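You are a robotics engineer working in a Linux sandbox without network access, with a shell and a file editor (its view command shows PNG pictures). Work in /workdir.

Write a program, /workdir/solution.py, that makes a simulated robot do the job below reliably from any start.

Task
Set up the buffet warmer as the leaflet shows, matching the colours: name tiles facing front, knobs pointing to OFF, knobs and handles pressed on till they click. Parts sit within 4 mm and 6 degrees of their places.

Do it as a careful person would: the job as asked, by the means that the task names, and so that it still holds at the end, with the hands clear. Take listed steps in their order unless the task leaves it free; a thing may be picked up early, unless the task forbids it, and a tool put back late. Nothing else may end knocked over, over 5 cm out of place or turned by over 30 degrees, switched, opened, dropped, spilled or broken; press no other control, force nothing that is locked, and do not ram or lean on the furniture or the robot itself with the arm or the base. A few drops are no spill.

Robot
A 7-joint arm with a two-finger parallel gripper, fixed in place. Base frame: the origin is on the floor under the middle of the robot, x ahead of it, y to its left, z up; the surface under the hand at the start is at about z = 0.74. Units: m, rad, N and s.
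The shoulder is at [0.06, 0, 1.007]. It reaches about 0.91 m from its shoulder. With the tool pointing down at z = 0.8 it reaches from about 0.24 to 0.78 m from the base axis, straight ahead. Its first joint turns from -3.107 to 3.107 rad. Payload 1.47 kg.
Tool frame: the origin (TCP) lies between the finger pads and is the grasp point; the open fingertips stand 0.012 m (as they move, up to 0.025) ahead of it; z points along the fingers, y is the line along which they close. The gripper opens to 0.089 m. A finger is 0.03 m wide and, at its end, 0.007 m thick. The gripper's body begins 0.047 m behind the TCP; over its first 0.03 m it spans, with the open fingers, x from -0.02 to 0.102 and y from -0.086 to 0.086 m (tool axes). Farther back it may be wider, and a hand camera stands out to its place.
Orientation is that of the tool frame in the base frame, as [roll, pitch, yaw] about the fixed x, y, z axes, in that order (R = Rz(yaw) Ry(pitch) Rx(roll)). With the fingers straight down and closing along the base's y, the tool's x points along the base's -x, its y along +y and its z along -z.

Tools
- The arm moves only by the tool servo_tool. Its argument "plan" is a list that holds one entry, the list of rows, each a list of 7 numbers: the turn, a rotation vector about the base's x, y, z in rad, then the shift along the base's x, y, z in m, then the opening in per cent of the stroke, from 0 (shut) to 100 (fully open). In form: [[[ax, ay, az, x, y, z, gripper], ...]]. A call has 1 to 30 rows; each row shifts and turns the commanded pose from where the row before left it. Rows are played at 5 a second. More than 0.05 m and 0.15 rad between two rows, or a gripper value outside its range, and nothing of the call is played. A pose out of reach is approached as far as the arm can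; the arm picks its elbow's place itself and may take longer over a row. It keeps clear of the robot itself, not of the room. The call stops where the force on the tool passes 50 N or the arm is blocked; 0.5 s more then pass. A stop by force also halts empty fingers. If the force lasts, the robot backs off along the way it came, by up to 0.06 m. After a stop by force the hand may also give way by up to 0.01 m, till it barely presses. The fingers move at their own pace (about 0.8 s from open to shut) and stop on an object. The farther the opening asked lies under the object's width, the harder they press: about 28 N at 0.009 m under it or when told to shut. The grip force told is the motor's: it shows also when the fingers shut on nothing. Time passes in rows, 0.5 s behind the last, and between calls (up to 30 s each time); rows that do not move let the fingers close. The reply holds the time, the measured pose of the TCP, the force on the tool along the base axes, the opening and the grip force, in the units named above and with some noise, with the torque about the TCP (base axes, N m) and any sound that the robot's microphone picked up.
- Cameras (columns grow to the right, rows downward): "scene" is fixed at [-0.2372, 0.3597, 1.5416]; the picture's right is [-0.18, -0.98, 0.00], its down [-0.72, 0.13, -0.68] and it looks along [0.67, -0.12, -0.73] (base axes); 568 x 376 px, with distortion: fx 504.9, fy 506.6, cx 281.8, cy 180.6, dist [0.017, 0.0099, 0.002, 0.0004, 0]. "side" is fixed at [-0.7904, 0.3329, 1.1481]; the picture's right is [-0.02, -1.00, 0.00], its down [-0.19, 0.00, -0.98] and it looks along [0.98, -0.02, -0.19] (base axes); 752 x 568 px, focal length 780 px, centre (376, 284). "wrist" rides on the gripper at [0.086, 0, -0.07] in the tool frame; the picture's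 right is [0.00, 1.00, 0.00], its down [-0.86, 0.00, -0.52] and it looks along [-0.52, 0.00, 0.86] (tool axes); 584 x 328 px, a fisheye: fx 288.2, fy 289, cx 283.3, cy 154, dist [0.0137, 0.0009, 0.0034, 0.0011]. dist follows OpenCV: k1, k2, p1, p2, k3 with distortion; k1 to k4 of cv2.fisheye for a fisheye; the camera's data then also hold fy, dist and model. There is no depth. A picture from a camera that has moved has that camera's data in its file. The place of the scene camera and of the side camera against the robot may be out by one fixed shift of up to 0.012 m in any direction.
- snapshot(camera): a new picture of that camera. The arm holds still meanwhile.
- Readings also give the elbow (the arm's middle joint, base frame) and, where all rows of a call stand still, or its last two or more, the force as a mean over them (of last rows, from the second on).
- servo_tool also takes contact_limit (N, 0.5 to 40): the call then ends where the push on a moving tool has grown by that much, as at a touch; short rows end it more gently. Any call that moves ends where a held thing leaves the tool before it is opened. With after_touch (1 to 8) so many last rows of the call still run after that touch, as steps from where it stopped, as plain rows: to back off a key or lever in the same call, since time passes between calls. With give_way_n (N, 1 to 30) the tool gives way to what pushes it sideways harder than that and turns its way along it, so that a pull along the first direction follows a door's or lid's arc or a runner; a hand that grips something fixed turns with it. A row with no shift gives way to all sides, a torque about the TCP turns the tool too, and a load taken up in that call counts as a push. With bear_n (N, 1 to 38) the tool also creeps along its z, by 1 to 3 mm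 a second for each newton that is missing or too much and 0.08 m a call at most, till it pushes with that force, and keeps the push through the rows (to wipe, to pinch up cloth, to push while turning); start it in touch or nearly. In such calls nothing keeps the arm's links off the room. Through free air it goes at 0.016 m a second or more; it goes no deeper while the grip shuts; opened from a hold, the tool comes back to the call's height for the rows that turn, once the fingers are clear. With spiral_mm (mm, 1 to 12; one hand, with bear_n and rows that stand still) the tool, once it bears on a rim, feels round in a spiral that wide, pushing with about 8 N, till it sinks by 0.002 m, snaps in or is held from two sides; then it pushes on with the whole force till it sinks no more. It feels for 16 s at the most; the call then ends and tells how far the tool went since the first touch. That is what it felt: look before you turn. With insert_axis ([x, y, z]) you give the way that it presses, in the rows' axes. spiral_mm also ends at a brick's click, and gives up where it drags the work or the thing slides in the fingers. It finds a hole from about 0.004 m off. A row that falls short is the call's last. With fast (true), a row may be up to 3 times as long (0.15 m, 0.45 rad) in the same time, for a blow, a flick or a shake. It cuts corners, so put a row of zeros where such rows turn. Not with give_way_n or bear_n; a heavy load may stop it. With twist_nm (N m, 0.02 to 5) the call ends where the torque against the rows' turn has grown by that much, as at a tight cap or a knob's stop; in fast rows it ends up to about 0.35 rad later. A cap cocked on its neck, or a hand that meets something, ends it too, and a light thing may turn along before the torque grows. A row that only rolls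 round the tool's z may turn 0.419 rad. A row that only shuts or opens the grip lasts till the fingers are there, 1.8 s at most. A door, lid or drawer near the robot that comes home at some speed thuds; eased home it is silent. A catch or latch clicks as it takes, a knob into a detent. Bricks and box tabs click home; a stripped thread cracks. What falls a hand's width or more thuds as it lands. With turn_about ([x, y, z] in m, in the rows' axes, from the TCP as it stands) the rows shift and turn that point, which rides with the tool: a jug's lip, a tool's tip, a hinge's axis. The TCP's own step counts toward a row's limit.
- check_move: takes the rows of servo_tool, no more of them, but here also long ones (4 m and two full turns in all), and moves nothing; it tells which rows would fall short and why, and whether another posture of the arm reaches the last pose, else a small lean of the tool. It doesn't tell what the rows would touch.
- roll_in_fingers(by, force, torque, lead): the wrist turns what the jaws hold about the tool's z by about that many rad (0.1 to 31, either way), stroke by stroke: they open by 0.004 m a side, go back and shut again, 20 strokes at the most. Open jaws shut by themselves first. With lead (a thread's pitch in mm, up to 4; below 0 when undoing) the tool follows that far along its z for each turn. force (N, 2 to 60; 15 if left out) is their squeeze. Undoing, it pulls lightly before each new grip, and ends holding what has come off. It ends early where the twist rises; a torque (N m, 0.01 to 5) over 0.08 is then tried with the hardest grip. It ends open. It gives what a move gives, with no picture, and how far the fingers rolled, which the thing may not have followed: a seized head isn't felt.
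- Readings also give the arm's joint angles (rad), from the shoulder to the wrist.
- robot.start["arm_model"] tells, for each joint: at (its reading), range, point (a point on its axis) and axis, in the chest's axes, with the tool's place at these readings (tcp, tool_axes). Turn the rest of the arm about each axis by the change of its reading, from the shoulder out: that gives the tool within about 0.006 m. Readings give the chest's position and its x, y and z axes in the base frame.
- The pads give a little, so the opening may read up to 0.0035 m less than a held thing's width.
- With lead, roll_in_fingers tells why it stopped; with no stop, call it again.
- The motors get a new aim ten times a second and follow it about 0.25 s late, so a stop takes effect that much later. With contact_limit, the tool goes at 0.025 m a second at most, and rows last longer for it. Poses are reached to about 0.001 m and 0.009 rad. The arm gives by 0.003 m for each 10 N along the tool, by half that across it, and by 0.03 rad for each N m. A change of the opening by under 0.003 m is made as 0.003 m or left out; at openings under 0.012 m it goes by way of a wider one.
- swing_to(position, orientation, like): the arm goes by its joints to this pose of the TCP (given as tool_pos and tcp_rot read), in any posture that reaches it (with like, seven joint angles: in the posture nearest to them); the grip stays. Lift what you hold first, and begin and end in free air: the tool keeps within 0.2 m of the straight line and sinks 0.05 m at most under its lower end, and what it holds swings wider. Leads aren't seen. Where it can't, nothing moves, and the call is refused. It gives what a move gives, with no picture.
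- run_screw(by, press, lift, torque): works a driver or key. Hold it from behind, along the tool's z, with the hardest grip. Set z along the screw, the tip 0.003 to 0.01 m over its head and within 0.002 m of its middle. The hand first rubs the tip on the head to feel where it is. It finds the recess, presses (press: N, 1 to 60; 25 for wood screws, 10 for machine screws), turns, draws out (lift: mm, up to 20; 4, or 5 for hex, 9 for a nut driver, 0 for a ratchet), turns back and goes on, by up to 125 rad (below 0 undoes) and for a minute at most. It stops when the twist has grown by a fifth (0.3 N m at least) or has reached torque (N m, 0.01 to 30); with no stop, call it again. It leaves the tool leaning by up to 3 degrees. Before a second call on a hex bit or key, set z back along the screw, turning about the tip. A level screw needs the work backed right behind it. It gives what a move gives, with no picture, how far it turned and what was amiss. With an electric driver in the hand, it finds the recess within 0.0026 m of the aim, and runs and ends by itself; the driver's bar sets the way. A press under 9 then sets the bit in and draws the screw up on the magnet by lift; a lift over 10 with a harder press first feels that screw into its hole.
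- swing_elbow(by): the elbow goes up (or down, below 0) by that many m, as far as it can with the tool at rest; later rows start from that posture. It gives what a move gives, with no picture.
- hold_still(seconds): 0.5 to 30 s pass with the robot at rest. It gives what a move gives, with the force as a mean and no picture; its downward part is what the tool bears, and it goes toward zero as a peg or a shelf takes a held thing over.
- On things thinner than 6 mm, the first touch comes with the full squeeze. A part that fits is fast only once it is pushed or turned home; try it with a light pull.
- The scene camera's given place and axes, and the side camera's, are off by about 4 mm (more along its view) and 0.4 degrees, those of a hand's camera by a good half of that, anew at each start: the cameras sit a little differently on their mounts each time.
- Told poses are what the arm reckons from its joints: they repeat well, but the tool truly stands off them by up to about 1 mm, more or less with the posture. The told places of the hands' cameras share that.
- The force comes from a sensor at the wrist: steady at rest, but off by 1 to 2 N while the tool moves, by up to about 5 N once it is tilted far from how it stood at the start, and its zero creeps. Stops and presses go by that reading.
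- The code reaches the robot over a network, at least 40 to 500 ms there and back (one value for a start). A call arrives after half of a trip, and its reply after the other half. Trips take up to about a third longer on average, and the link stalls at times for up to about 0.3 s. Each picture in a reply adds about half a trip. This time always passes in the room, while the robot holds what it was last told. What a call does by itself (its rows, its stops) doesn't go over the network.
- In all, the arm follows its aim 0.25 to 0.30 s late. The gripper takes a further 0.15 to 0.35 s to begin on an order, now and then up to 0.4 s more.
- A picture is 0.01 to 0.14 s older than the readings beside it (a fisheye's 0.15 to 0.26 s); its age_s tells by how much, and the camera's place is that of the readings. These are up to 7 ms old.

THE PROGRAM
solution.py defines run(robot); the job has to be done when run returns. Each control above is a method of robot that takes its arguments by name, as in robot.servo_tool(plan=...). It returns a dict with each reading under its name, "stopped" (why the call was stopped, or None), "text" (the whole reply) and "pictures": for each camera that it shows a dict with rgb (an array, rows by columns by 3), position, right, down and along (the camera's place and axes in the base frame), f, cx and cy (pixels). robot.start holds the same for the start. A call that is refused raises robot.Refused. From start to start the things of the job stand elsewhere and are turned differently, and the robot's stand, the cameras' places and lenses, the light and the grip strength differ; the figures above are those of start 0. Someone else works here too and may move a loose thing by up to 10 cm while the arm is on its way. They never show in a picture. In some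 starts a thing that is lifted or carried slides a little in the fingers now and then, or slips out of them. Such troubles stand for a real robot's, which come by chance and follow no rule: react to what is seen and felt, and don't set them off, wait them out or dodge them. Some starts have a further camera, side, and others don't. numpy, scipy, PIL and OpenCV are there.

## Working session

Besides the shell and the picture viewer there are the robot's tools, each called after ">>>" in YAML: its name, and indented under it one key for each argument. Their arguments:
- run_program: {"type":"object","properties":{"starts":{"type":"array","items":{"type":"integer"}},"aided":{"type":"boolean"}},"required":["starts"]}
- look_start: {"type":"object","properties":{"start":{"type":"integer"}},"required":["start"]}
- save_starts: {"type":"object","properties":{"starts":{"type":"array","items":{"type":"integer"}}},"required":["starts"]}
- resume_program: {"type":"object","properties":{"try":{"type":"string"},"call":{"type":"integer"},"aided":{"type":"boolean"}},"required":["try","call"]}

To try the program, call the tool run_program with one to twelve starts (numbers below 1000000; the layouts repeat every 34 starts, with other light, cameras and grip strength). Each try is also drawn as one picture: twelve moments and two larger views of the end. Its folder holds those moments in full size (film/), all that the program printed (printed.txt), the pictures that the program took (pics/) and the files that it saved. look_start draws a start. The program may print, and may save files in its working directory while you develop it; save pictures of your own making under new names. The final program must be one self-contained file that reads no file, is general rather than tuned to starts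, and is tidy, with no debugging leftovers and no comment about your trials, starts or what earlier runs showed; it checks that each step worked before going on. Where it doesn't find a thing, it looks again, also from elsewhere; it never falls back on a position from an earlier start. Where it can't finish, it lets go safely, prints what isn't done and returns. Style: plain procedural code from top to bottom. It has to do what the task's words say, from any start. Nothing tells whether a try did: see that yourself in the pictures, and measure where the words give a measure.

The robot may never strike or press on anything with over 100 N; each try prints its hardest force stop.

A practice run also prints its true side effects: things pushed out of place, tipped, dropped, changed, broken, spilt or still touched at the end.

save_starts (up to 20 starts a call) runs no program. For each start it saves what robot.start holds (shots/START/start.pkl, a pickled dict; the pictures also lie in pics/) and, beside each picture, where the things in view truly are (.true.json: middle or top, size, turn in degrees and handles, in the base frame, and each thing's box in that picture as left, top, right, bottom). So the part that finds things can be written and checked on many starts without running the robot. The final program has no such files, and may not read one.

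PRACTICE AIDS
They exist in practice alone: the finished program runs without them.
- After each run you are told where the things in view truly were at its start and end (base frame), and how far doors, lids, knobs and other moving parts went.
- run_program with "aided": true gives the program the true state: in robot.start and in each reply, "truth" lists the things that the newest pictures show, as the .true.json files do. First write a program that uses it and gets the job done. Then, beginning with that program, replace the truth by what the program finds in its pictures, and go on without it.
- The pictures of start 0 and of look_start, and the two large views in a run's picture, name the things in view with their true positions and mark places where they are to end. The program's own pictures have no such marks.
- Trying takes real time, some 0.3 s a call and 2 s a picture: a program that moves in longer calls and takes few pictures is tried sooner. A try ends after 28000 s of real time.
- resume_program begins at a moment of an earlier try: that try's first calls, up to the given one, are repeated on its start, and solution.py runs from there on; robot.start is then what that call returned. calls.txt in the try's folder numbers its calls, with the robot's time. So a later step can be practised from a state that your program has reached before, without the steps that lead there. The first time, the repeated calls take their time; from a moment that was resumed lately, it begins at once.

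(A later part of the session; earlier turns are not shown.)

```bash
cd /workdir; cat src/f_survey.py src/g_plan.py
```

```text
# ---------------------------------------------------------------- getting to know the table

PARTS = ([("crock", colour, 1) for colour in COLOURS] + [("lid", None, 3)]
         + [(kind, colour, 1) for kind in ("spoon", "tile") for colour in COLOURS] + [("handle", None, 2), ("knob", None, 3)])


def locate_warmer(views):
    """Find the warmer roughly, in the first pictures or else from above."""
    for attempt in range(6):
        area = pose((0.4, 0, TABLE_HEIGHT)), (0.6, 0.9)
        warmer, merit = max((find_fixture("warmer", new_area(*area, [view], 0.007), np.eye(4), (0, np.pi)) for view in views),
                            key=lambda entry: entry[1])
        if merit > 0.85:
            return warmer
        S.back = spin((0.8, 0, -0.8, 0.4, -0.4, 1.2)[attempt])[:3, 0]
        views = [look(0.4 * S.back + TABLE_HEIGHT * UP, 0.45, lean=0.3), snapshot("scene")]
    raise Failed("the warmer was not found")


def survey(shift=0.0):
    """Pictures of the whole table from above."""
    spots = [(-0.36, -0.02, 0.15), (-0.1, -0.02, 0.15), (0.2, -0.02, 0.2), (0.48, -0.05, 0.45),
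             (0.42, -0.2, 0.1), (0.18, -0.22, 0.3), (0.03, -0.22, -0.25), (-0.12, -0.22, 0.3), (-0.33, -0.2, 0)]
    return [look(carry(S.frame, np.array([x + shift, y, 0])), 0.43, lean) for x, y, lean in spots]


def learn_scene(views):
    """Find the warmer, the table and the leaflet, and calibrate the hand camera. Returns the survey's pictures."""
    unseen = new_thing("unseen", pose((0, 0, TABLE_HEIGHT + 0.1)))
    S.things = [unseen]
    S.warmer = warmer = locate_warmer(views)
    S.frame = warmer.pose @ spin(np.pi * (warmer.pose[:2, 1] @ warmer.pose[:2, 3] < 0))
    S.back = S.frame[:3, 1]
    S.table_top = new_thing("table", S.frame @ pose((0, -0.15, 0)))
    S.things += [warmer, S.table_top]
    views = survey()
    fit(warmer, views, (0.02, 0.02, 0, 0, 0, 0.1), (16, 8, 4))
    fit(warmer, views, (0.005, 0.005, 0, 0, 0, 0.02), (6, 3, 2), calibrate=True)
    table, _ = find_fixture("table", new_area(S.frame @ pose((0.2, -0.1, 0)), (0.85, 0.42), views, 0.006), np.eye(4), (-0.25, 0.25))
    S.table_top.pose = table.pose
    S.back = table.pose[:3, 1]
    S.leaflet, _ = find_fixture("leaflet", new_area(table.pose @ pose((0, -0.04, 0)), (0.65, 0.19), views, 0.006),
                                pose(turn=(-0.52, 0, 0)), (-0.2, 0.2))
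    S.things.append(S.leaflet)
    unseen.pose = pose((0, 0, TABLE_HEIGHT))
    views += [look(warmer.pose[:3, 3] + 0.076 * UP, 0.3, 0.25, roll) for roll in (1.3, -1.3)]
    if fit(warmer, views, (0.005, 0.005, 0, 0, 0, 0.02), (4, 2, 2), calibrate=True) < 0.5:
        raise Failed("the warmer does not show clearly")
    panel = np.array([(x, y, 0.032) for x in np.linspace(-0.2, 0.2, 21) for y in (-0.11, -0.12)])
    warmer.pose = max((warmer.pose, warmer.pose @ spin(np.pi)), key=lambda T: paint_at("dark", carry(T, panel), views).mean())
    return views


def find_missing(area):
    """Search an area for all parts that are not known. Returns whether all are known now."""
    complete = True
    for kind, colour, count in PARTS:
        count -= len(parts_of(kind, colour))
        if count and len(find_parts(kind, colour, area, count)) < count:
            complete = False
    return complete


def learn_parts(views):
    """Find all loose parts; where some are missing, look again from elsewhere."""
    for shift in (0.09, -0.07, None):
        if find_missing(new_area(S.table_top.pose, (0.63, 0.25), views)) or shift is None:
            break
        views = survey(shift)
    S.things = [thing for thing in S.things if thing.kind != "unseen"]


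def locate(part):
    """Look at a part from four sides to find out how it lies. Returns whether it shows there."""
    centre, expected = middle(part), part.pose
    facing = heading(expected[:3, 1 if abs(expected[2, 2]) > 0.9 else 2])
    views = [look(centre, 0.21, 0.6, np.pi, part, spin(facing + turn * np.pi / 2)[:3, 0]) for turn in range(4)]
    area = new_area(pose(np.r_[centre[:2], TABLE_HEIGHT]), (0.1, 0.1), views, 0.003)
    found = fit_freely(part, views, [expected, *tumbled(part, area)[:12]])
    part.pose = found[0][2] if found else expected
    if not found:
        return False
    if part.kind == "spoon":
        sides = sorted((part.pose, part.pose @ spin(np.pi)), key=lambda side: -side[:3, 1] @ expected[:3, 1])
        best_fit(part, views, sides, (0.002, 0.002, 0.002, 0.03, 0.03, 0.1), (3, 2, 2), part.pose)
    if part.kind == "tile":
        read_name(part, views, expected)
    if part.kind == "knob":
        ends = part.pose, part.pose @ pose((0, 0, 0.02), (np.pi, 0, 0))
        part.pose, other = sorted(ends, key=lambda end: -max(unit(eye(view)[:3, 3] - centre) @ end[:3, 2] for view in views))
        if not read_pointer(part, views):
            part.pose = other
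    lay_flat(part)
    return True


def find_fallen(part, area):
    """Search an area for a part that may lie anyhow, and look closely at the likeliest spots. Returns whether it was found."""
    starts, tried = tumbled(part, area)[:20], []
    for level in area, new_area(S.warmer.pose @ pose((0, 0, 0.076)), (0.215, 0.062), area.views):
        for rest, turns in RESTS[part.kind]:
            starts += [where for where, _ in islice(candidates(part.kind, part.colour, level, rest, turns), 3)]
    others, part.racked, part.fallen = S.things, False, True
    for _, _, part.pose in fit_freely(part, area.views, starts):
        if len(tried) < 3 and all(np.linalg.norm(middle(part) - spot) > 0.05 for spot in tried):
            tried.append(middle(part))
            S.things = [*others, part]
            if locate(part):
                return True
    S.things = others
    return False


def search(lost):
    """Look for a lost part: around where it last was, then all over the table."""
    spot, count = np.r_[lost.pose[:2, 3], TABLE_HEIGHT], len(parts_of(lost.kind, lost.colour))
    for centre, half_sizes in (frame(spot, UP, S.frame[:3, 0]), (0.22, 0.22)), (S.table_top.pose, (0.63, 0.27)):
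        known, S.things = S.things, [*S.things, new_thing("unseen", pose((0, 0, TABLE_HEIGHT)))]
        try:
            views = (survey(np.random.uniform(-0.08, 0.08)) if centre is S.table_top.pose else
                     [look(spot + aside * S.frame[:3, 0], 0.33, lean) for aside, lean in ((0, 0.1), (-0.07, 0.4), (0.07, -0.2))])
        finally:
            S.things, S.lost = known, None
        if not lost.fallen:
            find_missing(new_area(centre, half_sizes, views))
        if len(parts_of(lost.kind, lost.colour)) > count or find_fallen(lost, new_area(centre, half_sizes, views, 0.004)):
            return
    raise Failed(f"{name(lost.kind, lost.colour)} was not found")


def check_warmer():
    """Measure the warmer again, in case it has been shifted; what sits on it goes with it."""
    known = S.warmer.pose
    views = [look(carry(known, np.array([x, 0, 0.076])), 0.33, 0.2) for x in (-0.1, 0.1)]
    if fit(S.warmer, views, (0.01, 0.01, 0, 0, 0, 0.04), (12, 6, 3, 2)) < 0.45:
        found, _ = find_fixture("warmer", new_area(known, (0.35, 0.22), views, 0.006), np.eye(4), (-0.5, 0.5))
        if best_fit(S.warmer, views, (known, found.pose), (0.005, 0.005, 0, 0, 0, 0.02), (6, 3, 2)) < 0.3:
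            S.warmer.pose = known
    for part in S.things:
        if part.place is not None:
            part.pose = S.warmer.pose @ np.linalg.inv(known) @ part.pose


def parts_of(kind, colour):
    return [thing for thing in S.things if (thing.kind, thing.colour) == (kind, colour)]


def begin(robot):
    S.robot, S.opening, S.white, S.mount_error = robot, 100, None, np.eye(4)
    S.things, S.held, S.lost, S.clicked = [], None, None, False
    note(robot.start)
    load_arm(robot.start)
    pictures = robot.start["pictures"]
    S.mount = np.linalg.inv(S.tool) @ camera_pose(pictures["wrist"])
    views = [new_view(pictures["wrist"], True), new_view(pictures["scene"], False)]
    S.white = views[0].white
    return views


# ---------------------------------------------------------------- choosing a grip

def grip(point, closing, tilts, depth, width, lean=0, cost=0, loose=0):
    """Ways to hold a part: aiming at a point of it, closing along some headings, with the hand tilted by some angles.

    The fingers' lowest corner is `depth` past the point, and the pads are `lean` off the upright. In mm and degrees.
    `loose` is how far the part may roll between the pads.
    """
    aim = pose(np.array(point) / 1000, np.radians(closing[0]) * UP) @ pose(turn=(0, np.radians(lean), 0))
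    poses = [aim @ spin(np.radians(way - closing[0] - 90)) @ pose(turn=(0, np.pi + tilt, 0))
             @ pose((0, 0, (depth - 15.5 * abs(np.sin(tilt))) / np.cos(tilt) / 1000 - fingertip(width / 1000)))
             for way in closing for tilt in np.radians(tilts)]
    return [SimpleNamespace(tool=tool, width=width / 1000, cost=cost + 2 * (1 + tool[2, 2]), loose=np.radians(loose))
            for tool in poses]


def pinch(point, closing, width, reach):
    """Ways to hold a part from all sides, closing along some directions in it.

    The fingertips go `reach` past the point: so far across the part, and so far along it. In mm.
    """
    holds = []
    for axis in np.array(closing, float):
        along = UP if abs(axis[2]) < 0.5 else np.array([1.0, 0, 0])
        plane = np.column_stack([np.cross(along, axis), along])
        for angle, hand in np.ndindex(36, 2):
            way = np.round([np.sin(angle * np.pi / 18), np.cos(angle * np.pi / 18)], 9)
            tip = (point + plane @ (np.sign(way) * (reach - 15.5 * abs(way[::-1])))) / 1000
            tool = frame(tip, plane @ way, np.cross(axis, plane @ way) * (1 - 2 * hand)) @ pose((0, 0, -fingertip(width / 1000)))
            holds.append(SimpleNamespace(tool=tool, width=width / 1000, cost=0, loose=0))
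    return holds


AROUND = range(0, 360, 15)
GRIPS = {
    "handle": [hold for x in (0, -15, 15) for hold in grip((x, 0, 40), (90, 270), range(-50, 51, 10), 19.5, 17.5, cost=abs(x) / 10)]
              + grip((0, 0, 40), (90, 270), range(-30, 31, 15), 19.5, 23.3, lean=30, cost=2, loose=3)
              + grip((0, 0, 40), (90, 270), range(-30, 31, 10), 13, 24, lean=50, cost=2, loose=3),
    "knob": grip((0, 0, 23), AROUND, range(-30, 31, 10), 19, 30) + grip((0, 0, 23), AROUND, (-15, 0, 15), 16, 30, cost=1),
    "crock": grip((43.6, 0, 70), (0, 180), range(-45, 46, 15), 15, 7, lean=4),
    "lid": grip((0, 0, 45), (0,), range(-50, 51, 10), 23, 29),
    "tile": [hold for x in (0, -10, 10) for depth in (15, 8)
             for hold in grip((x, 0, 37), (90, 270), range(-40, 41, 10), depth, 6, cost=abs(x) / 25 + (15 - depth) / 8)]
            + grip((0, 0, 42), (0, 180), range(-50, 51, 10), 21, 44, cost=2),
    "spoon": grip((0, 0, 104), (0, 180), range(-60, 61, 10), 22, 34),
}
# For a part that does not stand upright: further grips, and the ways in which it can be laid down.
X, Y, Z = np.eye(3)
PINCHES = {"handle": pinch((0, 0, 40), [Z], 16, (6.5, 15.5)) + pinch((0, 0, 40), [Y], 17.5, (15.5, 6.5)),
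           "knob": pinch((0, 0, 10), [X], 30, (13.5, 8.5)),
           "tile": pinch((0, 0, 22), [X, Z], 44, (2, 14)) + pinch((0, 0, 22), [Y], 6, (6, 6)),
           "spoon": pinch((0, 0, 62), [X], 12, (2.3, 12)) + pinch((0, 0, 104), [X], 34, (2.5, 22)) + pinch((0, 0, 62), [Y], 6, (5, 12)),
           "crock": [], "lid": []}
LYING = {kind: [pose((0, side * length / 2000, height / 1000), (side * np.pi / 2, 0, 0)) for side in sides]
         for kind, length, height, sides in (("handle", 46, 9.5, (1,)), ("knob", 20, 15, (1,)),
                                             ("tile", 44, 3, (1, -1)), ("spoon", 128, 3.5, (1, -1)))}
# The turns that leave a part the same, and how far it is lifted to come free of its seat.
SAME = {"handle": (0, 180), "knob": (0,), "crock": AROUND, "lid": AROUND, "tile": (0,), "spoon": (0,)}
LIFTS = {"handle": 0.022, "knob": 0.024, "crock": 0.062, "lid": 0.026, "tile": 0.026, "spoon": 0.05}
BACK_OFF = pose((0, 0, -0.07))
PLAY_TO_TAKE, PLAY_TO_LET_GO, HOVER = 0.012, 0.0055, 0.015


def same_poses(kind, where):
    """The poses in which a part looks the same. A knob's pointer counts only while it is on top."""
    return [where @ spin(turn) for turn in np.radians(AROUND if kind == "knob" and where[2, 2] < 0.5 else SAME[kind])]


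def station(goal, q, lift, room, hand):
    """A tool pose with the postures back along the fingers and above it, or None if a way to them is not clear."""
    ways = follow(q, goal @ BACK_OFF), follow(q, shifted(goal, lift * UP))
    if any(way is None or clearance(way, room, hand, trust=2.5) < 0.001 for way in ways):
        return None
    return SimpleNamespace(tool=goal, back=ways[0][-1], above=ways[1][-1])


def plan_stops(part, grips, stops):
    """The grip that serves best at all stops, and a station for each; None if there is no such grip.

    A stop is a choice of poses for the part, the play that the fingers need, and a height that must be free above.
    The cost comes from the arm's strain and from the room around the hand.
    """
    grips = [hold for hold in grips if all(min(T[2] @ hold.tool[:, 2] for T in places) < -0.4 for places, _, _ in stops)]
    if not grips:
        return None
    room, weighed = obstacles(part), set()
    goals = [np.array([[T @ hold.tool for T in places] for hold in grips]) for places, _, _ in stops]
    q, costs = [np.zeros((*each.shape[:2], 7)) for each in goals], [np.full(each.shape[:2], np.inf) for each in goals]
    for n, each in enumerate(goals):
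        from_above = each[..., 2, 2] < -0.4
        q[n][from_above], costs[n][from_above] = postures(each[from_above])
    while True:
        total = sum(each.min(1) for each in costs) + [hold.cost for hold in grips]
        best = total.argmin()
        if not np.isfinite(total[best]):
            return None
        picks = [(n, best, each[best].argmin()) for n, each in enumerate(costs)]
        hands = [hand_points(grips[best].width + play) for _, play, _ in stops]
        if not weighed.issuperset(picks):
            for n, _, k in set(picks) - weighed:
                free = clearance(q[n][best, k], room, hands[n], trust=2.5)
                costs[n][best, k] += 4 * ramp(free, 0.016, 0) ** 2 if free > 0.001 else np.inf
            weighed.update(picks)
            continue
        stations = [station(goals[n][best, k], q[n][best, k], stops[n][2], room, hands[n]) for n, _, k in picks]
        if all(stations):
            return SimpleNamespace(part=part, grip=grips[best], stations=stations, cost=total[best])
        for n, _, k in picks:
            costs[n][best, k] += 0 if stations[n] else np.inf


def plan_move(part, grips, targets, start=None):
    """How best to take a part where it is (or at another start) and to set it down at one of the targets, or None."""
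    starts, lift = same_poses(part.kind, part.pose if start is None else start), LIFTS[part.kind]
    return plan_stops(part, grips, [(starts, PLAY_TO_TAKE, lift), (targets, PLAY_TO_LET_GO, lift + HOVER)])


def free_spots(part):
    """The three places on the table that have the most room around them and are in easy reach."""
    spots = carry(S.table_top.pose, box_points((0, 0, 0), (0.54, 0.16, 0), 0.02))
    merit = (np.minimum(distances(spots, obstacles(part, S.table_top)).min(0), 0.12)
             - 0.2 * abs(np.linalg.norm(spots[:, :2], axis=1) - 0.5))
    for _ in range(3):
        spot = spots[merit.argmax()]
        merit[np.linalg.norm(spots - spot, axis=1) < 0.08] = -1
        yield spot


def ready_poses(part, spot):
    """Where a part can be put so that its usual grips serve: in a rack, standing at a spot, or with its bar over a well.

    Over a well a finger gets under the bar of a lying handle, for a slanting grip in which it can be turned upright.
    """
    if part.kind in ("tile", "spoon"):
        return [rack.pose @ spin(turn) for rack in parts_of(part.kind + " rack", None) for turn in (0, np.pi)]
    if part.kind != "handle":
        return [pose(spot, turn * UP) for turn in np.radians(range(0, 360, 30))]
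    return [S.warmer.pose @ pose((x, 0, 0.076), np.radians(turn) * UP) @ pose((0, 0.055, 0)) @ ON_SIDE
            for x, turn in ((0, 270), (-0.125, 270), (0, 90), (0.125, 90))]


def plan_stopover(part, targets):
    """A move that brings a part nearer to a pose from which it can go to the targets, or None."""
    grips, spots = GRIPS[part.kind] + PINCHES[part.kind], list(free_spots(part))
    ready = [ready_poses(part, spot) for spot in spots]
    if part.kind == "handle":
        ready = [[where for where in ready[0] if plan_move(part, GRIPS[part.kind], targets, where)]] * 3
    for ends in ready[:1 if part.kind in LONG else 3]:
        plan = ends and plan_move(part, grips, ends)
        if plan:
            return plan
    for spot, ends in zip(spots, ready):
        halfway = [pose(spot, turn * UP) @ rest for turn in np.radians(range(0, 360, 45)) for rest in LYING.get(part.kind, [])
                   if rest[2, :3] @ part.pose[2, :3] > -0.5]
        halfway = [where for where in halfway if ends and plan_move(part, grips, ends, where)]
        plan = halfway and plan_move(part, grips, halfway)
        if plan:
            return plan
    return None
```

```bash
cd /workdir; cat src/h_work.py
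```

```text
# ---------------------------------------------------------------- taking

def settle(goal):
    """Go to a pose close by, and take out what is left of the way after that."""
    for _ in range(2):
        step, turn = difference(S.tool, goal)
        if np.linalg.norm(step) > 0.0004 or np.linalg.norm(turn) > 0.004:
            arrived(glide(goal, pace=0.015, rest=1))


def shows(part, view):
    """How well a picture bears out both the ends and the sides of a part. A spoon's thin ends hardly show from above."""
    along = unit(part.pose[:3, 0] * [1, 1, 0])
    ends, sides = borne_out(part, view, (along, -along, np.cross(UP, along), np.cross(along, UP))).reshape(2, 2).mean(1)
    return (ends + sides) / 2 if part.kind == "spoon" else min(ends, sides)


def measure(part, views):
    """Correct the pose of a part at rest by some pictures, the last of which must show it there."""
    shifts = (0, -0.004, 0.004, -0.01, 0.01, -0.016, 0.016) if part.kind == "handle" else (0,)
    starts = [part.pose @ pose((shift, 0, 0)) for shift in shifts]
    best_fit(part, views, starts, (0.004, 0.004, 0, 0, 0, 0.15 * (part.kind in LONG)), (12, 6, 3, 2))
    if shows(part, views[-1]) < 0.15:
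        lose(part, "it is not where it was")


def examine(part):
    """Measure a part from close by. Returns the picture."""
    view = look(middle(part), 0.18, lean=0.6 * (part.kind in LONG and part.pose[2, 2] > 0.9), part=part)
    measure(part, [view])
    if part.kind == "knob" and part.pose[2, 2] > 0.5 and not read_pointer(part, [view]):
        part.fallen = True
        lose(part, "its pointer does not show")
    return view


def withdraw():
    """Open the fingers a little and draw them back."""
    if S.held is not None:
        S.held.pose, S.held = S.tool @ S.in_hand, None
    set_gap(max(S.gap, S.grip.width + PLAY_TO_LET_GO))
    arrived(glide(S.tool @ BACK_OFF, pace=0.015, rest=1))


def take(plan, view):
    """Grip a part that was examined in a picture, and lift it. Returns False, with the hand open, if it is fast."""
    part, station, S.grip = plan.part, plan.stations[0], plan.grip
    hold, planned = np.linalg.inv(part.pose) @ station.tool, part.pose
    set_gap(S.grip.width + PLAY_TO_TAKE)
    travel(station.tool @ BACK_OFF, station.back)
    measure(part, [view, snapshot()])
    if np.linalg.norm(difference(planned, part.pose)[0]) > 0.005:
        raise Failed("it has moved")
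    settle(part.pose @ hold @ pose((0, 0, -0.045)))
    if not glide(part.pose @ hold, contact_limit=6)["stopped"]:
        settle(part.pose @ hold)
    if np.linalg.norm(difference(S.tool, part.pose @ hold)[0]) < 0.003:
        set_gap(0)
    if S.opening > 0 or abs(S.gap - S.grip.width) > 0.004:
        withdraw()
        lose(part, "the fingers did not get hold of it")
    S.held, S.taken_from, S.gripped_gap = part, part.pose, S.gap
    S.in_hand = S.as_gripped = np.linalg.inv(S.grip.tool)
    if part.racked and not any(np.allclose(rack.pose, part.pose, atol=0.02) for rack in parts_of(part.kind + " rack", None)):
        S.things.append(new_thing(part.kind + " rack", part.pose))
    part.racked = False
    top = shifted(S.tool, LIFTS[part.kind] * UP)
    stopped = any(glide(goal, pace, contact_limit=9)["stopped"] for goal, pace in ((shifted(S.tool, 0.005 * UP), 0.001), (top, 0.005)))
    check_grip()
    if stopped:
        withdraw()
    return not stopped


# ---------------------------------------------------------------- setting down

# For each part: how far under the rim of its seat it sits, its play there, and the turn that its lead-in allows.
FITS = {"handle": (0.0105, 0.0015, 0.02), "knob": (0.0113, 0.0013, 0), "crock": (0.051, 0.003, 0),
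        "lid": (0.0055, 0.0025, 0), "tile": (0.0113, 0.002, 0.05), "spoon": (0.035, 0.002, 0.13)}
GIVE = 0.00015  # how far the arm gives sideways for each newton
# Where to feel for a seat, in steps of the play: at its middle, on its rim, then all around.
TAPS = [(0, 0), (0, 2.6)] + [(radius * np.cos(angle), radius * np.sin(angle)) for radius, count in ((1, 6), (1.9, 12), (2.8, 16))
                             for angle in np.arange(count) * 2 * np.pi / count]
NUDGES = [(0, 0, 0), (0, 0, 1), (0, 0, -1), (0.5, 0, 0), (-0.5, 0, 0), (0, 0.5, 0), (0, -0.5, 0)]


def measure_in_hand(view):
    """Find out how the held part lies between the fingers now: it may have slid down, or turned."""
    part, slides, supports = S.held, np.arange(-0.002, 0.028, 0.001), []
    ahead = 0.75 if part.kind == "tile" else 0.5  # the fingers' edges pass for the back edge of a tile
    for slide in slides:
        part.pose = shifted(S.tool @ S.as_gripped, -slide * UP)
        support = borne_out(part, view, (S.tool[:3, 2], -S.tool[:3, 2])) @ (ahead, 1 - ahead)
        supports.append(support - 2 * abs(slide) - 0.05 * (abs(slide) > 0.0015))
    part.pose = shifted(S.tool @ S.as_gripped, -max(slides[np.argmax(supports)], 0) * UP)
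    along = np.cross(S.tool[:3, 1], UP)
    pads = frame(carry(S.tool, np.array([0, 0, fingertip(S.gap) - 0.01])), np.cross(along, S.tool[:3, 1]), along)
    fit(part, [view], (0.001, 0, 0.001, S.grip.loose, 0.02, 0), (4, 3, 2), pads)
    S.in_hand = np.linalg.inv(S.tool) @ part.pose


def carry_over(targets):
    """Carry the held part to above one of some poses and measure it there. Returns that pose and the picture."""
    lift = LIFTS[S.held.kind] + HOVER
    hold = SimpleNamespace(tool=np.linalg.inv(S.as_gripped), width=S.grip.width, cost=0)
    plan = plan_stops(S.held, [hold], [(targets, PLAY_TO_LET_GO, lift)])
    if plan is None:
        raise Failed("the hand has no room at its place")
    travel(shifted(plan.stations[0].tool, lift * UP), plan.stations[0].above)
    view = snapshot()
    measure_in_hand(view)
    return plan.stations[0].tool @ S.as_gripped, view


def touch_down(tool):
    """Bring the tool over a pose and lower it gently till the held part rests on something."""
    settle(shifted(tool, (S.tool[2, 3] - tool[2, 3]) * UP))
    height = np.inf
    while S.tool[2, 3] < height - 0.0007:
        height = S.tool[2, 3]
        glide(shifted(S.tool, (tool[2, 3] - 0.03 - height) * UP), pace=0.001, contact_limit=2.5)
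    check_grip()


def tries_at(goal):
    """The tool poses that bring the held part to a pose. Narrowed jaws tell of a twist, but not which way it goes."""
    twist = np.arccos(min(S.gap / S.gripped_gap, 1)) * (S.held.kind == "spoon")
    return [goal @ spin(turn) @ np.linalg.inv(S.in_hand) for turn in ((twist, -twist, 0) if twist > 0.14 else (0,))]


def lower_into(seat):
    """Lower the held part into a seat, feeling around for it where it lands on the rim, and finely in its lead-in.

    A part that has slid in the fingers touches early. So it counts as in only when it is well under the least
    height that the rim can have, or under a height at which it has touched before.
    A lid's seat is too shallow to be felt, and wide enough to be hit at once.
    """
    depth, play, turn = FITS[S.held.kind]
    level, across = (seat @ np.linalg.inv(S.as_gripped))[2, 3], frame((0, 0, 0), UP, np.cross(S.tool[:3, 1], UP))
    room, hand = obstacles(), hand_points(S.grip.width)
    taps, pending, touches, rim, deepest = list(TAPS), [], [], depth, np.inf
    while len(touches) < 60 and (pending or taps):
        pending = pending or tries_at(shifted(seat, carry(across, play * np.array([*taps.pop(0), 0]))))
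        tool = pending.pop(0)
        way = follow(S.joints, shifted(tool, depth * UP))
        if touches and (way is None or clearance(way[-1], room, hand) < 0.001):
            continue
        touch_down(tool)
        height = S.tool[2, 3] - level
        if height < rim - depth / 2 or S.held.kind == "lid":
            return
        rim = max(rim, height)
        touches.append((height, S.tool @ S.in_hand))
        lowest, spot = min(touches, key=lambda touch: touch[0])
        if lowest < min(rim - 0.001, deepest - 0.0005):
            deepest, spot[2, 3] = lowest, seat[2, 3]
            pending = [spot @ pose((play * x, play * y, 0), turn * twist * UP) @ np.linalg.inv(S.in_hand)
                       for x, y, twist in NUDGES if turn or not twist]
        clear = rim if len(touches) > 1 else max(rim, min(height, 0.026) + depth)
        arrived(glide(shifted(S.tool, (clear + 0.004 - height) * UP), rest=1))
    raise Failed("it does not go into its seat")


def press(forces):
    """Press down ever harder till there is a click or the fingers slide, easing off the sideways push that comes with it."""
    start, zero, ease = S.tool[2, 3], S.force, np.zeros(6)
    for force in forces:
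        play([ease / 2] * 2 + [np.zeros(6)] * 4, bear_n=force, insert_axis=[0, 0, -1])
        if S.clicked or S.tool[2, 3] < start - 0.005:
            break
        ease[3:5] = GIVE * (S.force - zero)[:2]
    if force > 5:
        play([np.zeros(6)] * 4, bear_n=2, insert_axis=[0, 0, -1])


def press_on_top(part):
    """Press a part home with the shut fingers."""
    set_gap(0)
    start, top = S.tool, part.pose[:3, 3] + 2 * (middle(part) - part.pose[:3, 3])
    edge = carry(S.tool, np.r_[np.clip(-10 * S.tool[2, :2], -1, 1) * (0.015, 0.007), fingertip(0)])
    settle(shifted(start, top - edge + 0.02 * UP))
    glide(shifted(start, top - edge - 0.005 * UP), pace=0.002, contact_limit=3)
    press((10, 16, 22, 28, 36))
    arrived(glide(shifted(S.tool, 0.02 * UP)))
    arrived(glide(start, rest=1))


def as_seen(seat, view):
    """Where a seat on the warmer is by a picture from close by, as far as that picture can be trusted."""
    known = S.warmer.pose
    support = fit(S.warmer, [view], (0.0015, 0.0015, 0.0005, 0, 0, 0.003), (6, 3, 2))
    seen = between(known, S.warmer.pose, ramp(support, 0.5, 0.75))
    S.warmer.pose = between(known, seen, 0.3)
    return seen @ np.linalg.inv(known) @ seat


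def is_at(part, seat):
    """Whether a part is in a seat, straight and all the way down."""
    turn = difference(seat, part.pose)[1] if part.kind in LONG else np.cross(seat[:3, 2], part.pose[:3, 2])
    return np.linalg.norm(middle(part) - middle(new_thing(part.kind, seat))) < 0.0034 and np.linalg.norm(turn) < np.radians(5)


def check_seat(part, seat, views):
    """Make sure that a part sits right in a seat: by some pictures or, in doubt, by a look from all sides."""
    leans = [(0, 0, 0)] + [lean * way for lean in (-0.11, 0.11, -0.24, 0.24) for way in (X, Y) if part.kind in LONG]
    support = best_fit(part, views, [seat @ pose(turn=lean) for lean in leans],
                       (0.002, 0.002, 0.002, 0.04, 0.04, 0.06 * (part.kind in LONG)), (8, 4, 2), seat)
    part.fallen |= support < 0.33 or not is_at(part, seat)
    if part.fallen and not locate(part):
        lose(part, "it is not in its place")
    if not is_at(part, seat):
        raise Failed("it does not sit right")


def turn_to_off(knob, seat):
    """Read the pointer of the knob that was just let go of, and turn the knob on its shaft till it points to OFF."""
    view = snapshot()
    for _ in range(4):
        knob.pose = seat
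        fit(knob, [view], (0.002, 0.002, 0, 0, 0, 0), (6, 3, 2))
        wanted = knob.pose
        if not read_pointer(knob, [view]):
            view = look(middle(knob), 0.18, part=knob)
            continue
        if np.linalg.norm(difference(wanted, knob.pose)[1]) < np.radians(2.5):
            return
        plan = plan_stops(knob, GRIPS["knob"], [([knob.pose], PLAY_TO_LET_GO, 0), ([wanted], PLAY_TO_LET_GO, 0)])
        if plan is None:
            break
        S.grip = plan.grip
        travel(plan.stations[0].tool @ BACK_OFF, plan.stations[0].back)
        if not glide(plan.stations[0].tool, contact_limit=6)["stopped"]:
            set_gap(0)
            turn = difference(knob.pose, wanted)[1]
            count = int(np.linalg.norm(turn) / 0.02) + 1
            play([np.r_[turn / count, 0, 0, 0]] * count + [np.zeros(6)] * 2, turn_about=(middle(knob) - S.tool[:3, 3]).tolist())
        withdraw()
        view = snapshot()
    raise Failed("it does not point to OFF")


def put(place):
    """Set the held part into its place on the warmer and check that it sits there."""
    part = S.held
    seat = as_seen(*carry_over(same_poses(part.kind, S.warmer.pose @ place)))
    S.clicked = False
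    lower_into(seat)
    press((8, 13, 17, 21, 25) if part.kind in CLICKING else (5,))
    withdraw()
    part.pose = seat
    if part.kind in CLICKING and not S.clicked:
        press_on_top(part)
        if not S.clicked:
            raise Failed("it does not click")
    if part.kind not in CLICKING:
        check_seat(part, seat, [snapshot()])


def set_down(spots):
    """Set the held part down in one of some poses: in a rack or on a level surface."""
    part, (spot, _) = S.held, carry_over(spots)
    if any(np.linalg.norm(rack.pose[:3, 3] - spot[:3, 3]) < 0.004 for rack in parts_of(part.kind + " rack", None)):
        lower_into(spot)
    else:
        touch_down(spot @ np.linalg.inv(S.in_hand))
    withdraw()
    part.pose = spot
    if part.fallen and not locate(part):
        lose(part, "it is not where it was set down")


def put_back():
    set_down(same_poses(S.held.kind, S.taken_from))


def put_down_here():
    S.held.fallen = True
    glide(shifted(S.tool, (TABLE_HEIGHT - S.tool[2, 3]) * UP), pace=0.005, contact_limit=4)
    withdraw()


def let_go():
    """Put down what the hand holds: back where it was taken or, failing that, on whatever is under it."""
    for put_down in (put_back, put_down_here):
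        try:
            if S.held is not None:
                put_down()
        except (Failed, S.robot.Refused) as why:
            print(f"putting down: {why}")


def turn_over(part, view, targets):
    """Take a part that no grip can bring to its targets, and set it down in a better pose."""
    plan = plan_stopover(part, targets)
    if plan is None:
        raise Failed("no grip reaches both it and its place")
    try:
        if not take(plan, view):
            raise Failed("it does not come free")
        set_down([plan.stations[1].tool @ S.as_gripped])
    except Failed:
        let_go()
        raise


# ---------------------------------------------------------------- the job

SEATS = {"knob": (30, -95, 32), "crock": (0, 0, 25), "lid": (0, 0, 95.5), "tile": (-27, -95, 32), "spoon": (0, 74, 40)}


def steps(order):
    """The kind, colour and place (in the warmer's frame) of each part, in the leaflet's order."""
    jobs = [("handle", None, pose((x, 0, 0.076), (0, 0, np.pi / 2))) for x in (-0.2, 0.2)]
    for kind, seat in SEATS.items():
        jobs += [(kind, colour if kind in ("crock", "tile", "spoon") else None, pose(np.add(seat, (x, 0, 0)) / 1000))
                 for x, colour in zip(WELLS, order)]
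    return jobs


def loose_parts(kind, colour):
    return [part for part in parts_of(kind, colour) if part.place is None]


def is_near(part, target):
    return np.linalg.norm(part.pose[:3, 3] - target[:3, 3]) < 0.02


def effort(part, targets):
    """A part that is at the targets comes first, then one that is in the way or on its side, then the easiest to bring."""
    if is_near(part, targets[0]):
        return -2
    plan = plan_move(part, GRIPS[part.kind], targets)
    if (part.fallen or part.pose[2, 2] < 0.5) and (plan or plan_stopover(part, targets)):
        return -1
    return plan.cost if plan else np.inf


def fetch(kind, colour, place):
    """Pick up a part for a place, and return it. One that proves to be in that place already stays where it is."""
    seat = S.warmer.pose @ place
    targets, loose = same_poses(kind, seat), loose_parts(kind, colour)
    part = min(loose, key=lambda part: effort(part, targets)) if len(loose) > 1 else loose[0]
    if kind not in CLICKING and is_at(part, seat):
        return part
    for _ in range(4):
        view = examine(part)
        plan, there = plan_move(part, GRIPS[kind], targets), is_near(part, seat)
        if plan is None:
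            turn_over(part, view, targets)
        elif take(plan, view) or (there and kind in CLICKING):
            return part
        else:
            raise Failed("it does not come free")
    raise Failed("it cannot be turned upright")


def do_step(kind, colour, place):
    """Bring a part to its place, starting over after a mishap."""
    carried = 0
    for _ in range(7):
        try:
            if carried and S.lost is None:
                check_warmer()
            if S.held is not None and carried > 1:
                S.grip.cost += 1
                let_go()
            if S.lost is not None or not loose_parts(kind, colour):
                search(S.lost or new_thing(kind, S.table_top.pose, colour))
            part, carried = (S.held, carried + 1) if S.held else (fetch(kind, colour, place), 1)
            if S.held is not None:
                put(place)
            if kind == "knob":
                turn_to_off(part, S.warmer.pose @ place)
            part.place = place
            return
        except Failed as why:
            print(f"{name(kind, colour)}: {why}")
    let_go()


def filled(place):
    return any(part.place is place for part in S.things)


def inspect():
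    """Look over the lids, tiles and spoons on the warmer; those that do not sit right count as loose again."""
    views = [look(carry(S.warmer.pose, np.array([x, y, z])), distance, lean, roll, way=S.warmer.pose[:3, 1])
             for x, y, z, distance, lean, roll in ((-0.11, -0.09, 0.07, 0.21, 0.9, np.pi), (0.06, -0.09, 0.07, 0.21, 0.9, np.pi),
                                                   (0.1, 0.02, 0.08, 0.27, 0.2, 0), (-0.1, 0.02, 0.08, 0.27, 0.2, 0))]
    for part in [part for part in S.things if part.place is not None and part.kind in ("lid", "tile", "spoon")]:
        try:
            check_seat(part, S.warmer.pose @ part.place, views)
        except Failed as why:
            print(f"{name(part.kind, part.colour)}: {why}")
            part.place = None


def run(robot):
    jobs, views = steps(COLOURS), begin(robot)
    home = S.tool, S.joints
    try:
        learn_parts(learn_scene(views))
        jobs[:2] = sorted(jobs[:2], key=lambda job: np.linalg.norm((S.warmer.pose @ job[2])[:2, 3]))  # the nearer end first
        for _ in range(3):
            for number, (kind, colour, place) in enumerate(jobs):
                if not filled(place) and (kind != "lid" or filled(jobs[number - len(WELLS)][2])):
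                    do_step(kind, colour, place)
            inspect()
            if all(filled(place) for _, _, place in jobs):
                break
        travel(*home)
    except (Failed, robot.Refused) as why:
        print(f"stopped: {why}")
        let_go()
    missing = [name(kind, colour) for kind, colour, place in jobs if not filled(place)]
    print("not done: " + ", ".join(missing) if missing else "the warmer is set up")
```

```bash
cd /workdir; kill -- -$(cat /tmp/bash_jobs.1000/377e810c43e9/pid); cat dev/t75.py; echo ------; cat dev/t71.py; echo ------; cat dev/hooks.py; echo ------; cat dev/drop.py; echo -----; cat dev/digest.py; cat mk
```

```text
from t71 import *
import os
def scene(name):
    st=pickle.load(open('/workdir/shots/%d/start.pkl'%(int(name[:2])%34),'rb')); m.load_arm(st); S.ink=[]
    for t in S.things: t.fallen=False
    S.things=[t for t in S.things if t.kind!='unseen']
for name,kind,col,views,lost,T in cases(sys.argv[1].split(',')):
    scene(name); f='/tmp/pose_%s.pkl'%name; p=m.new_thing(kind,np.eye(4),col)
    if os.path.exists(f): p.pose=pickle.load(open(f,'rb'))
    else:
        F=m.tumbled(p,m.new_area(m.frame(np.r_[lost[:2],.74],m.UP,S.table_top.pose[:3,0]),(.22,.22),views,.004)); F=m.fit_freely(p,views,F[:20])
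        if not F: print(name,'none'); continue
        p.pose=F[0][2]; pickle.dump(p.pose,open(f,'wb'))
    if kind=='tile': m.read_name(p,views,np.eye(4)); print('   ink',np.round(S.ink,3)*100)
    if kind=='knob':
        if p.pose[2,2]<0: p.pose=p.pose@m.pose((0,0,.02),(np.pi,0,0))
        if not m.read_pointer(p,views): p.pose=p.pose@m.pose((0,0,.02),(np.pi,0,0))
    m.lay_flat(p); S.things.append(p); out=[err(p,T)]
    place=[j[2] for j in m.steps(m.COLOURS) if j[:2]==(kind,col)][1 if kind in('knob','lid') else 0]; targets=m.same_poses(kind,S.warmer.pose@place)
    for hop in range(4):
        t0=time.time(); plan=m.plan_move(p,m.GRIPS[kind],targets)
        if plan: out.append('direct %.1f'%plan.cost); break
        plan=m.plan_stopover(p,targets)
        if not plan: out.append('NONE %.0fs'%(time.time()-t0)); break
        p.pose=plan.stations[1].tool@np.linalg.inv(plan.grip.tool)
        out.append('hop w%.0f c%.1f tilt%.0f,%.0f ->%.0f %.0fs'%(plan.grip.width*1e3,plan.cost,*[np.degrees(np.arccos(-s.tool[2,2])) for s in plan.stations],np.degrees(np.arccos(min(p.pose[2,2],1))),time.time()-t0))
    print(name,kind,*out,flush=True)
------
from show import *
m=lib(); S=m.S
def cases(kinds):
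    for f in sorted(glob.glob('/workdir/runs/*/cases.pkl')):
        run=f.split('/')[-2]; V=load(m,run)
        for kind,col,a,b,lost,T in pickle.load(open(f,'rb')):
            if kind in kinds:
                views=[ready(m,v) for v in V[a:b]]; S.held=None
                for t in S.things:
                    if t.kind=='table': S.table_top=t
                    if t.kind=='warmer': S.warmer=t
                yield run[-2:]+':%d'%a,kind,col,views,lost,T
def tmid(p): return m.carry(p.pose,np.array([0,0,dict(knob=10,crock=38,lid=23.5,tile=22,spoon=64,handle=24)[p.kind]/1e3]))
def err(p,T):
    if not T: return 'mid',m.carry(np.linalg.inv(S.warmer.pose),tmid(p))*1e3,int(np.degrees(np.arccos(p.pose[2,2])))
    t=min(T,key=lambda t:np.linalg.norm(t['centre']-tmid(p)))
    return '%.0fmm'%(np.linalg.norm(t['centre']-tmid(p))*1e3),int(np.degrees(np.arccos(np.clip(p.pose[2,2],-1,1)))),t['tilt']
if __name__=='__main__':
  ims=[]
  for name,kind,col,views,lost,T in cases(sys.argv[1].split(',')):
    p=m.new_thing(kind,np.eye(4),col); t0=time.time()
    F=m.tumbled(p,m.new_area(m.frame(np.r_[lost[:2],.74],m.UP,S.table_top.pose[:3,0]),(.22,.22),views,.004)); t1=time.time(); out=[]
    p.pose=F[0]; first=("%.2f"%S.scores[0],err(p,T)); F=F[:20]
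    out=m.fit_freely(p,views,F); p.pose=out[0][2]
    print(name,kind,'%.1fs %.1fs'%(t1-t0,time.time()-t1),first,'merit %.0f sup %.2f'%out[0][:2],err(p,T),flush=True)
    v=views[0]; im=overlay(m,v,[p],1.6); z=110; o=(np.clip(m.project(v,m.middle(p))-z/2,0,[584-z,328-z])*1.6).astype(int); im=im[o[1]:o[1]+175,o[0]:o[0]+175].copy(); cv2.putText(im,name,(3,14),0,.45,(255,255,0),1); ims.append(im)
  sheet(ims,cols=6,f='/workdir/view/%s.png'%sys.argv[2])
------


import pickle,re,os
np.set_printoptions(precision=1,suppress=True,linewidth=190)
_LOG=open('log.txt','w',buffering=1); _N=[0]; _V=[]
def log(*a): print(*a,file=_LOG)
_print=print
def print(*a,**k):
    if 'file' not in k: _print(*a,file=_LOG)
    _print(*a,**k)
def rel(T,F=None):
    X=np.linalg.inv(S.warmer.pose if F is None else F)@T
    return '%s r%s'%(X[:3,3]*1e3,np.degrees(Rotation.from_matrix(X[:3,:3]).as_rotvec()))
_play=play
def play(rows,**o):
    a=S.tool; r=_play(rows,**o); _N[0]+=1
    if o and o.get('contact_limit') not in (2.5,3,6,9) and o.get('bear_n') not in(2,) or r['stopped'] and o.get('contact_limit') not in(2.5,3) or 'heard' in r['text'] or len(rows)==2 and S.opening==0 and not np.any(rows):
        extra=[l for l in r['text'].split('\n') if not re.match(r'(time_s|tool_pos|tcp_rot|force:|moment|finger_gap|grip_force|joint angles|elbow|chest|joints allow|mean force|stopped in|truth)',l)]
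        log('    t%.0f play'%r['time_s'],o,'asked',np.sum(rows,0)[3:]*1e3,'went',(S.tool[:3,3]-a[:3,3])*1e3,'F',S.force,'gap %.1f'%(S.gap*1e3),'|',(r['stopped'] or '')[:60],' '.join(extra)[:260])
    return r
_fit=fit; _QUIET=False; _LAST=[]
def fit(thing,views,*a,**k):
    P=thing.pose; s=_fit(thing,views,*a,**k)
    if _QUIET: _LAST.append(s); return s
    if len(views)<3 and getattr(S,'leaflet',None) is not None:
        F=S.tool if thing is S.held else S.warmer.pose; d,t=difference(P,thing.pose)
        log('    v%d fit %s %.2f'%(len(_V)-1,thing.kind,s),'d',d@F[:3,:3]*1e3,'t',np.degrees(t@F[:3,:3]),'in hand' if thing is S.held else rel(thing.pose))
        if _V: _V[-1].fits.append((thing.kind,thing.colour,P,thing.pose))
    return s
_snapshot=snapshot
def snapshot(camera='wrist'):
    v=_snapshot(camera)
    c=SimpleNamespace(**{k:x for k,x in vars(v).items() if k not in('smooth','paint','lit','open','fingers')})
    c.things=[SimpleNamespace(**vars(t),is_held=t is S.held) for t in S.things]; c.mount_error=S.mount_error; c.fits=[]; c.held=None if S.held is None else (S.held.kind,S.in_hand); _V.append(c)
    return v
def save_views(): pickle.dump((_V,S.mount),open('views.pkl','wb'))
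STOP_EARLY=True
class _Robot:
    def __init__(s,r): s.r=r
    def __getattr__(s,k): return getattr(s.r,k)
    def swing_to(s,**k):
        a=S.joints; q=np.array(k['like'])
        try: r=s.r.swing_to(**k)
        except s.r.Refused as e: log('    swing refused',a,q,np.array(k['position'])*1e3,str(e)[:200]); raise
        if abs(np.array(r['joint angles'])-q).max()>.3: log('    swing ended in',np.array(r['joint angles']),'wanted',q)
        return r
_note=note; _TRUE={}
def note(r):
    S.reply=r; _note(r)
    for t in r.get('truth') or []:
        L=_TRUE.setdefault(t['name'],[]); c=np.array(t['centre'])
        if np.linalg.norm(c-S.tool[:3,3])<.11 and S.gap<.05 and S.opening==0: continue
        if not any(np.linalg.norm(c-x)<.004 for x in L):
            if r['time_s']>70 or L and not any(k in t['name'] for k in('knob','lid')): log('    t%.0f NEWPOS'%r['time_s'],t['name'],c*1e3,'tilt',t['tilt'],'yaw',t['yaw'],'tool',S.tool[:3,3]*1e3,'was',[x*1e3 for x in L[-3:] if np.linalg.norm(c-x)<.15])
            L.append(c)
    return r
def true_of(part,r=None):
    T=(r or S.reply).get('truth') or []
    T=[t for t in T if part.kind==t['name'].split()[-1] and (part.colour is None or part.colour in t['name'])]
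    if not T: return None
    mid=carry(part.pose,np.array([0,-.0225*(part.kind=='warmer'),dict(knob=10,crock=38,lid=23.5,tile=22,spoon=64,warmer=43)[part.kind]/1e3]))
    t=min(T,key=lambda t:np.linalg.norm(t['centre']-mid))
    return t,np.array(t['centre'])-mid,(t['yaw']-np.degrees(heading(part.pose[:,0]))+180)%360-180
def versus(part,tag,F):
    x=true_of(part)
    if x: log('      TRUE %s-est'%tag,x[1]@F[:3,:3]*1e3,'yaw %.1f tilt'%x[2],x[0]['tilt'])
_mih=measure_in_hand
def measure_in_hand(view):
    r=_mih(view); log('      slid',(S.in_hand[:3,3]-S.as_gripped[:3,3])*1e3); play([np.zeros(6)]) if 'truth' in S.reply else 0; versus(S.held,'in hand',S.tool); return r
_take=take
def take(plan,view):
    p=plan.part; log('t%.0f TAKE'%S.reply['time_s'],p.kind,p.colour,'cost %.1f'%plan.cost,'w%.0f'%(plan.grip.width*1e3),'grip z',plan.grip.tool[:3,2],'x',plan.grip.tool[:3,0],'at',rel(p.pose),plan.stations[0].back); return _take(plan,view)
_put=put
def put(place):
    p=S.held
    try: _put(place)
    finally:
        if S.held is None and 'truth' in S.reply:
            play([np.zeros(6)]); X=p.pose; p.pose=S.warmer.pose@place; versus(p,'placed',S.warmer.pose); p.pose=X
_td=touch_down
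def touch_down(goal):
    _td(goal); W=S.warmer.pose[:3,:3]; X=np.linalg.inv(S.warmer.pose)@S.tool@S.in_hand
    log('      above %.1f'%((S.tool[2,3]-goal[2,3])*1e3),'at',X[:2,3]*1e3,'%.1f'%np.degrees(heading(X[:,0])),'F',S.force@W,'off',(difference(goal,S.tool)[0]@W)[:2]*1e3,'gap %.1f'%(S.gap*1e3))
_lp=learn_parts
def learn_parts(views):
    _lp(views); log('t%.0f known'%S.reply['time_s'],' '.join('%s:%.2f'%(t.kind,getattr(t,'merit',0)) for t in S.things),'mount',rel(S.mount_error,np.eye(4)))
_bf=best_fit
def best_fit(thing,views,starts,*o):
    global _QUIET
    if _QUIET or len(starts)==1: return _bf(thing,views,starts,*o)
    _QUIET=True; s=_bf(thing,views,starts,*o); _QUIET=False; d,t=difference(starts[0],thing.pose); F=S.warmer.pose
    log('    v%d fit %s %.2f'%(len(_V)-1,thing.kind,s),'d',d@F[:3,:3]*1e3,'t',np.degrees(t@F[:3,:3]),rel(thing.pose),np.array(_LAST)*100); _LAST.clear()
    _V[-1].fits.append((thing.kind,thing.colour,starts[0],thing.pose)); return s
_shows=shows
def shows(part,view):
    r=_shows(part,view); log('      shows %.2f'%r); return r
_sits=sits
def sits(part,seat,views):
    global _QUIET
    _QUIET=True; r=_sits(part,seat,views); _QUIET=False; X=part.pose; s=max(_LAST); _LAST.clear(); _V[-1].fits.append((part.kind,part.colour,seat,X))
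    m=middle(part); part.pose=seat; w=middle(part); part.pose=X
    log('    v%d SITS'%(len(_V)-1),part.kind,part.colour,r,'%.2f'%s,(m-w)@S.warmer.pose[:3,:3]*1e3,np.degrees(difference(seat,X)[1])@S.warmer.pose[:3,:3])
    return r
_rp=read_pointer
def read_pointer(k,views):
    P=k.pose; r=_rp(k,views)
    if k.pose[2,3]>.76: log('      pointer',r,'%.1f'%np.degrees(difference(P,k.pose)[1][2]))
    return r
_insp=inspect
def inspect():
    _insp(); V=[prepared(SimpleNamespace(**vars(v))) for v in _V[-4:]]
    for t in S.things:
        if t.place is not None and t.kind=='handle': sits(t,S.warmer.pose@t.place,V)
_run=run
def run(robot):
    try: _run(_Robot(robot))
    finally: save_views()
def restore(robot,run,k):
    """state of the program at view k of a run"""
    V,mount=pickle.load(open('/workdir/runs/%s/views.pkl'%run,'rb')); v=V[k]
    st=pickle.load(open('/workdir/shots/%d/start.pkl'%(int(run.split('start')[1])%34),'rb'))
    S.robot=_Robot(robot); S.clicked=False; S.held=None; S.lost_at=None; load_arm(robot.start if 'arm_model' in robot.start else st)
    S.mount,S.mount_error,S.white,S.things=mount,v.mount_error,v.white,v.things
    S.opening=0 if v.held else 100*min(v.gap/STROKE,1)
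    for t in S.things:
        if t.kind=='warmer': S.warmer=t
        if t.kind=='table': S.table_top=t; S.back=t.pose[:3,1]
        if t.kind=='leaflet': S.leaflet=t
        if t.is_held: S.held=t
        del t.is_held
    S.frame=S.warmer.pose@spin(np.pi*(S.warmer.pose[:2,1]@S.warmer.pose[:2,3]<0))
    if v.held:
        S.in_hand=S.as_gripped=v.held[1]; S.grip=SimpleNamespace(tool=np.linalg.inv(S.in_hand),width=v.gap,cost=0,loose=0); S.gripped_gap=v.gap; S.taken_from=None; S.from_rack=False
    r=_note(S.robot.servo_tool(plan=[[[0.]*6+[S.opening]]])); S.reply=r
    return v
------

# dev: let go of the held part after a given length of way
_DROP=SimpleNamespace(left=None,rng=None,want=lambda part:None)
_take2=take
def take(plan,view):
    _DROP.left=None; _DROP.next=_DROP.want(plan.part); return _take2(plan,view)
def _let():
    _DROP.left=None; p=S.held; log('    DROP',p.kind,p.colour,'at',rel(S.tool@S.in_hand))
    S.opening=100*min((S.grip.width+.007)/STROKE,1)
def _shut():
    _play2([np.zeros(6)]*4); S.opening=0; return dict(_play2([np.zeros(6)]*6),stopped='the held thing left the tool')
_play2=play
def play(rows,**o):
    if S.held is not None and getattr(_DROP,'next',None) is not None: _DROP.left,_DROP.next=_DROP.next,None
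    if S.held is None or _DROP.left is None: return _play2(rows,**o)
    d=np.cumsum(np.linalg.norm(np.array(rows)[:,3:],axis=1))
    if d[-1]<_DROP.left: _DROP.left-=d[-1]; return _play2(rows,**o)
    k=int(np.argmax(d>=_DROP.left)); op=100*min((S.grip.width+.007)/STROKE,1); k0=max(k-2,0)
    note(S.robot.servo_tool(plan=[[[float(x) for x in r]+[0. if i<k0 else op] for i,r in enumerate(rows[:k+1])]])); _let(); return _shut()
_swing2=swing
def swing(q):
    if S.held is None or _DROP.left is None: return _swing2(q)
    Q=np.linspace(S.joints,q,21); d=np.r_[0,np.cumsum(np.linalg.norm(np.diff(forward(Q)[0][:,:3,3],axis=0),axis=1))]
    if d[-1]<_DROP.left: _DROP.left-=d[-1]; return _swing2(q)
    _swing2(Q[np.argmax(d>=_DROP.left)]); _let(); arrived(_shut())
_td2=touch_down
def touch_down(tool):
    _DROP.left=None; _td2(tool)
-----
import sys,glob,re,numpy as np
for f in sorted(glob.glob('/workdir/runs/%s*/log.txt'%sys.argv[1])):
    txt=open(f).read(); out=[]
    for blk in re.split(r'\n(?=t\d+ TAKE)',txt)[1:]:
        h=blk.split(); kind=h[2]; n=len(re.findall(r'\n +above',blk)); tags=[]
        if n>1: tags.append('taps%d'%n)
        for s in re.findall(r'slid \[(.*?)\]',blk):
            s=np.array(s.split(),float)
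            if np.linalg.norm(s)>2.5: tags.append('slid%.0f'%np.linalg.norm(s))
        for e,y,t in re.findall(r'TRUE in hand-est \[(.*?)\] yaw (\S+) tilt (\d+)',blk):
            e=np.array(e.split(),float)
            if np.linalg.norm(e)>2.8 or int(t)>2 or kind in('tile','spoon','knob') and abs(float(y))>3: tags.append('hand%s y%s t%s'%(e,y,t))
        for e,y,t in re.findall(r'TRUE placed-est \[(.*?)\] yaw (\S+) tilt (\d+)',blk):
            e=np.array(e.split(),float)
            if np.linalg.norm(e)>2.8 or int(t)>1 or kind in('tile','spoon','knob') and abs(float(y))>2.5: tags.append('placed%s y%s t%s'%(e,y,t))
        for s in re.findall(r'shows (\S+)',blk):
            if float(s)<.28: tags.append('shows'+s)
        for k,ok,s in re.findall(r'SITS (\w+) \w+ (\w+) (\S+)',blk):
            if ok!='True' or float(s)<.25: tags.append('sits-%s %s %s'%(k,ok,s))
        if "'bear_n': 10" in blk: tags.append('top')
        if 'refused' in blk: tags.append('refused')
        if 'swing ended' in blk: tags.append('swingend')
        if len(re.findall('pointer',blk))>1: tags.append('pointer'+','.join(re.findall(r'pointer \w+ (\S+)',blk)))
        tags+=re.findall(r'\n(\w+ \w+: [^\n]*)',blk)
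        if tags: out.append('%s %s: %s'%(h[0],kind,' '.join(tags)))
    print(f.split('/')[-2],' | '.join(out))
#!/bin/sh
# mk [dev run file]
cd /workdir
if [ -n "$1" ]; then cat src/*.py dev/hooks.py $1 > solution.py; else cat src/*.py > solution.py; fi
cd /tmp && python -c "import sys; sys.path.insert(0,'/workdir'); import solution"
```

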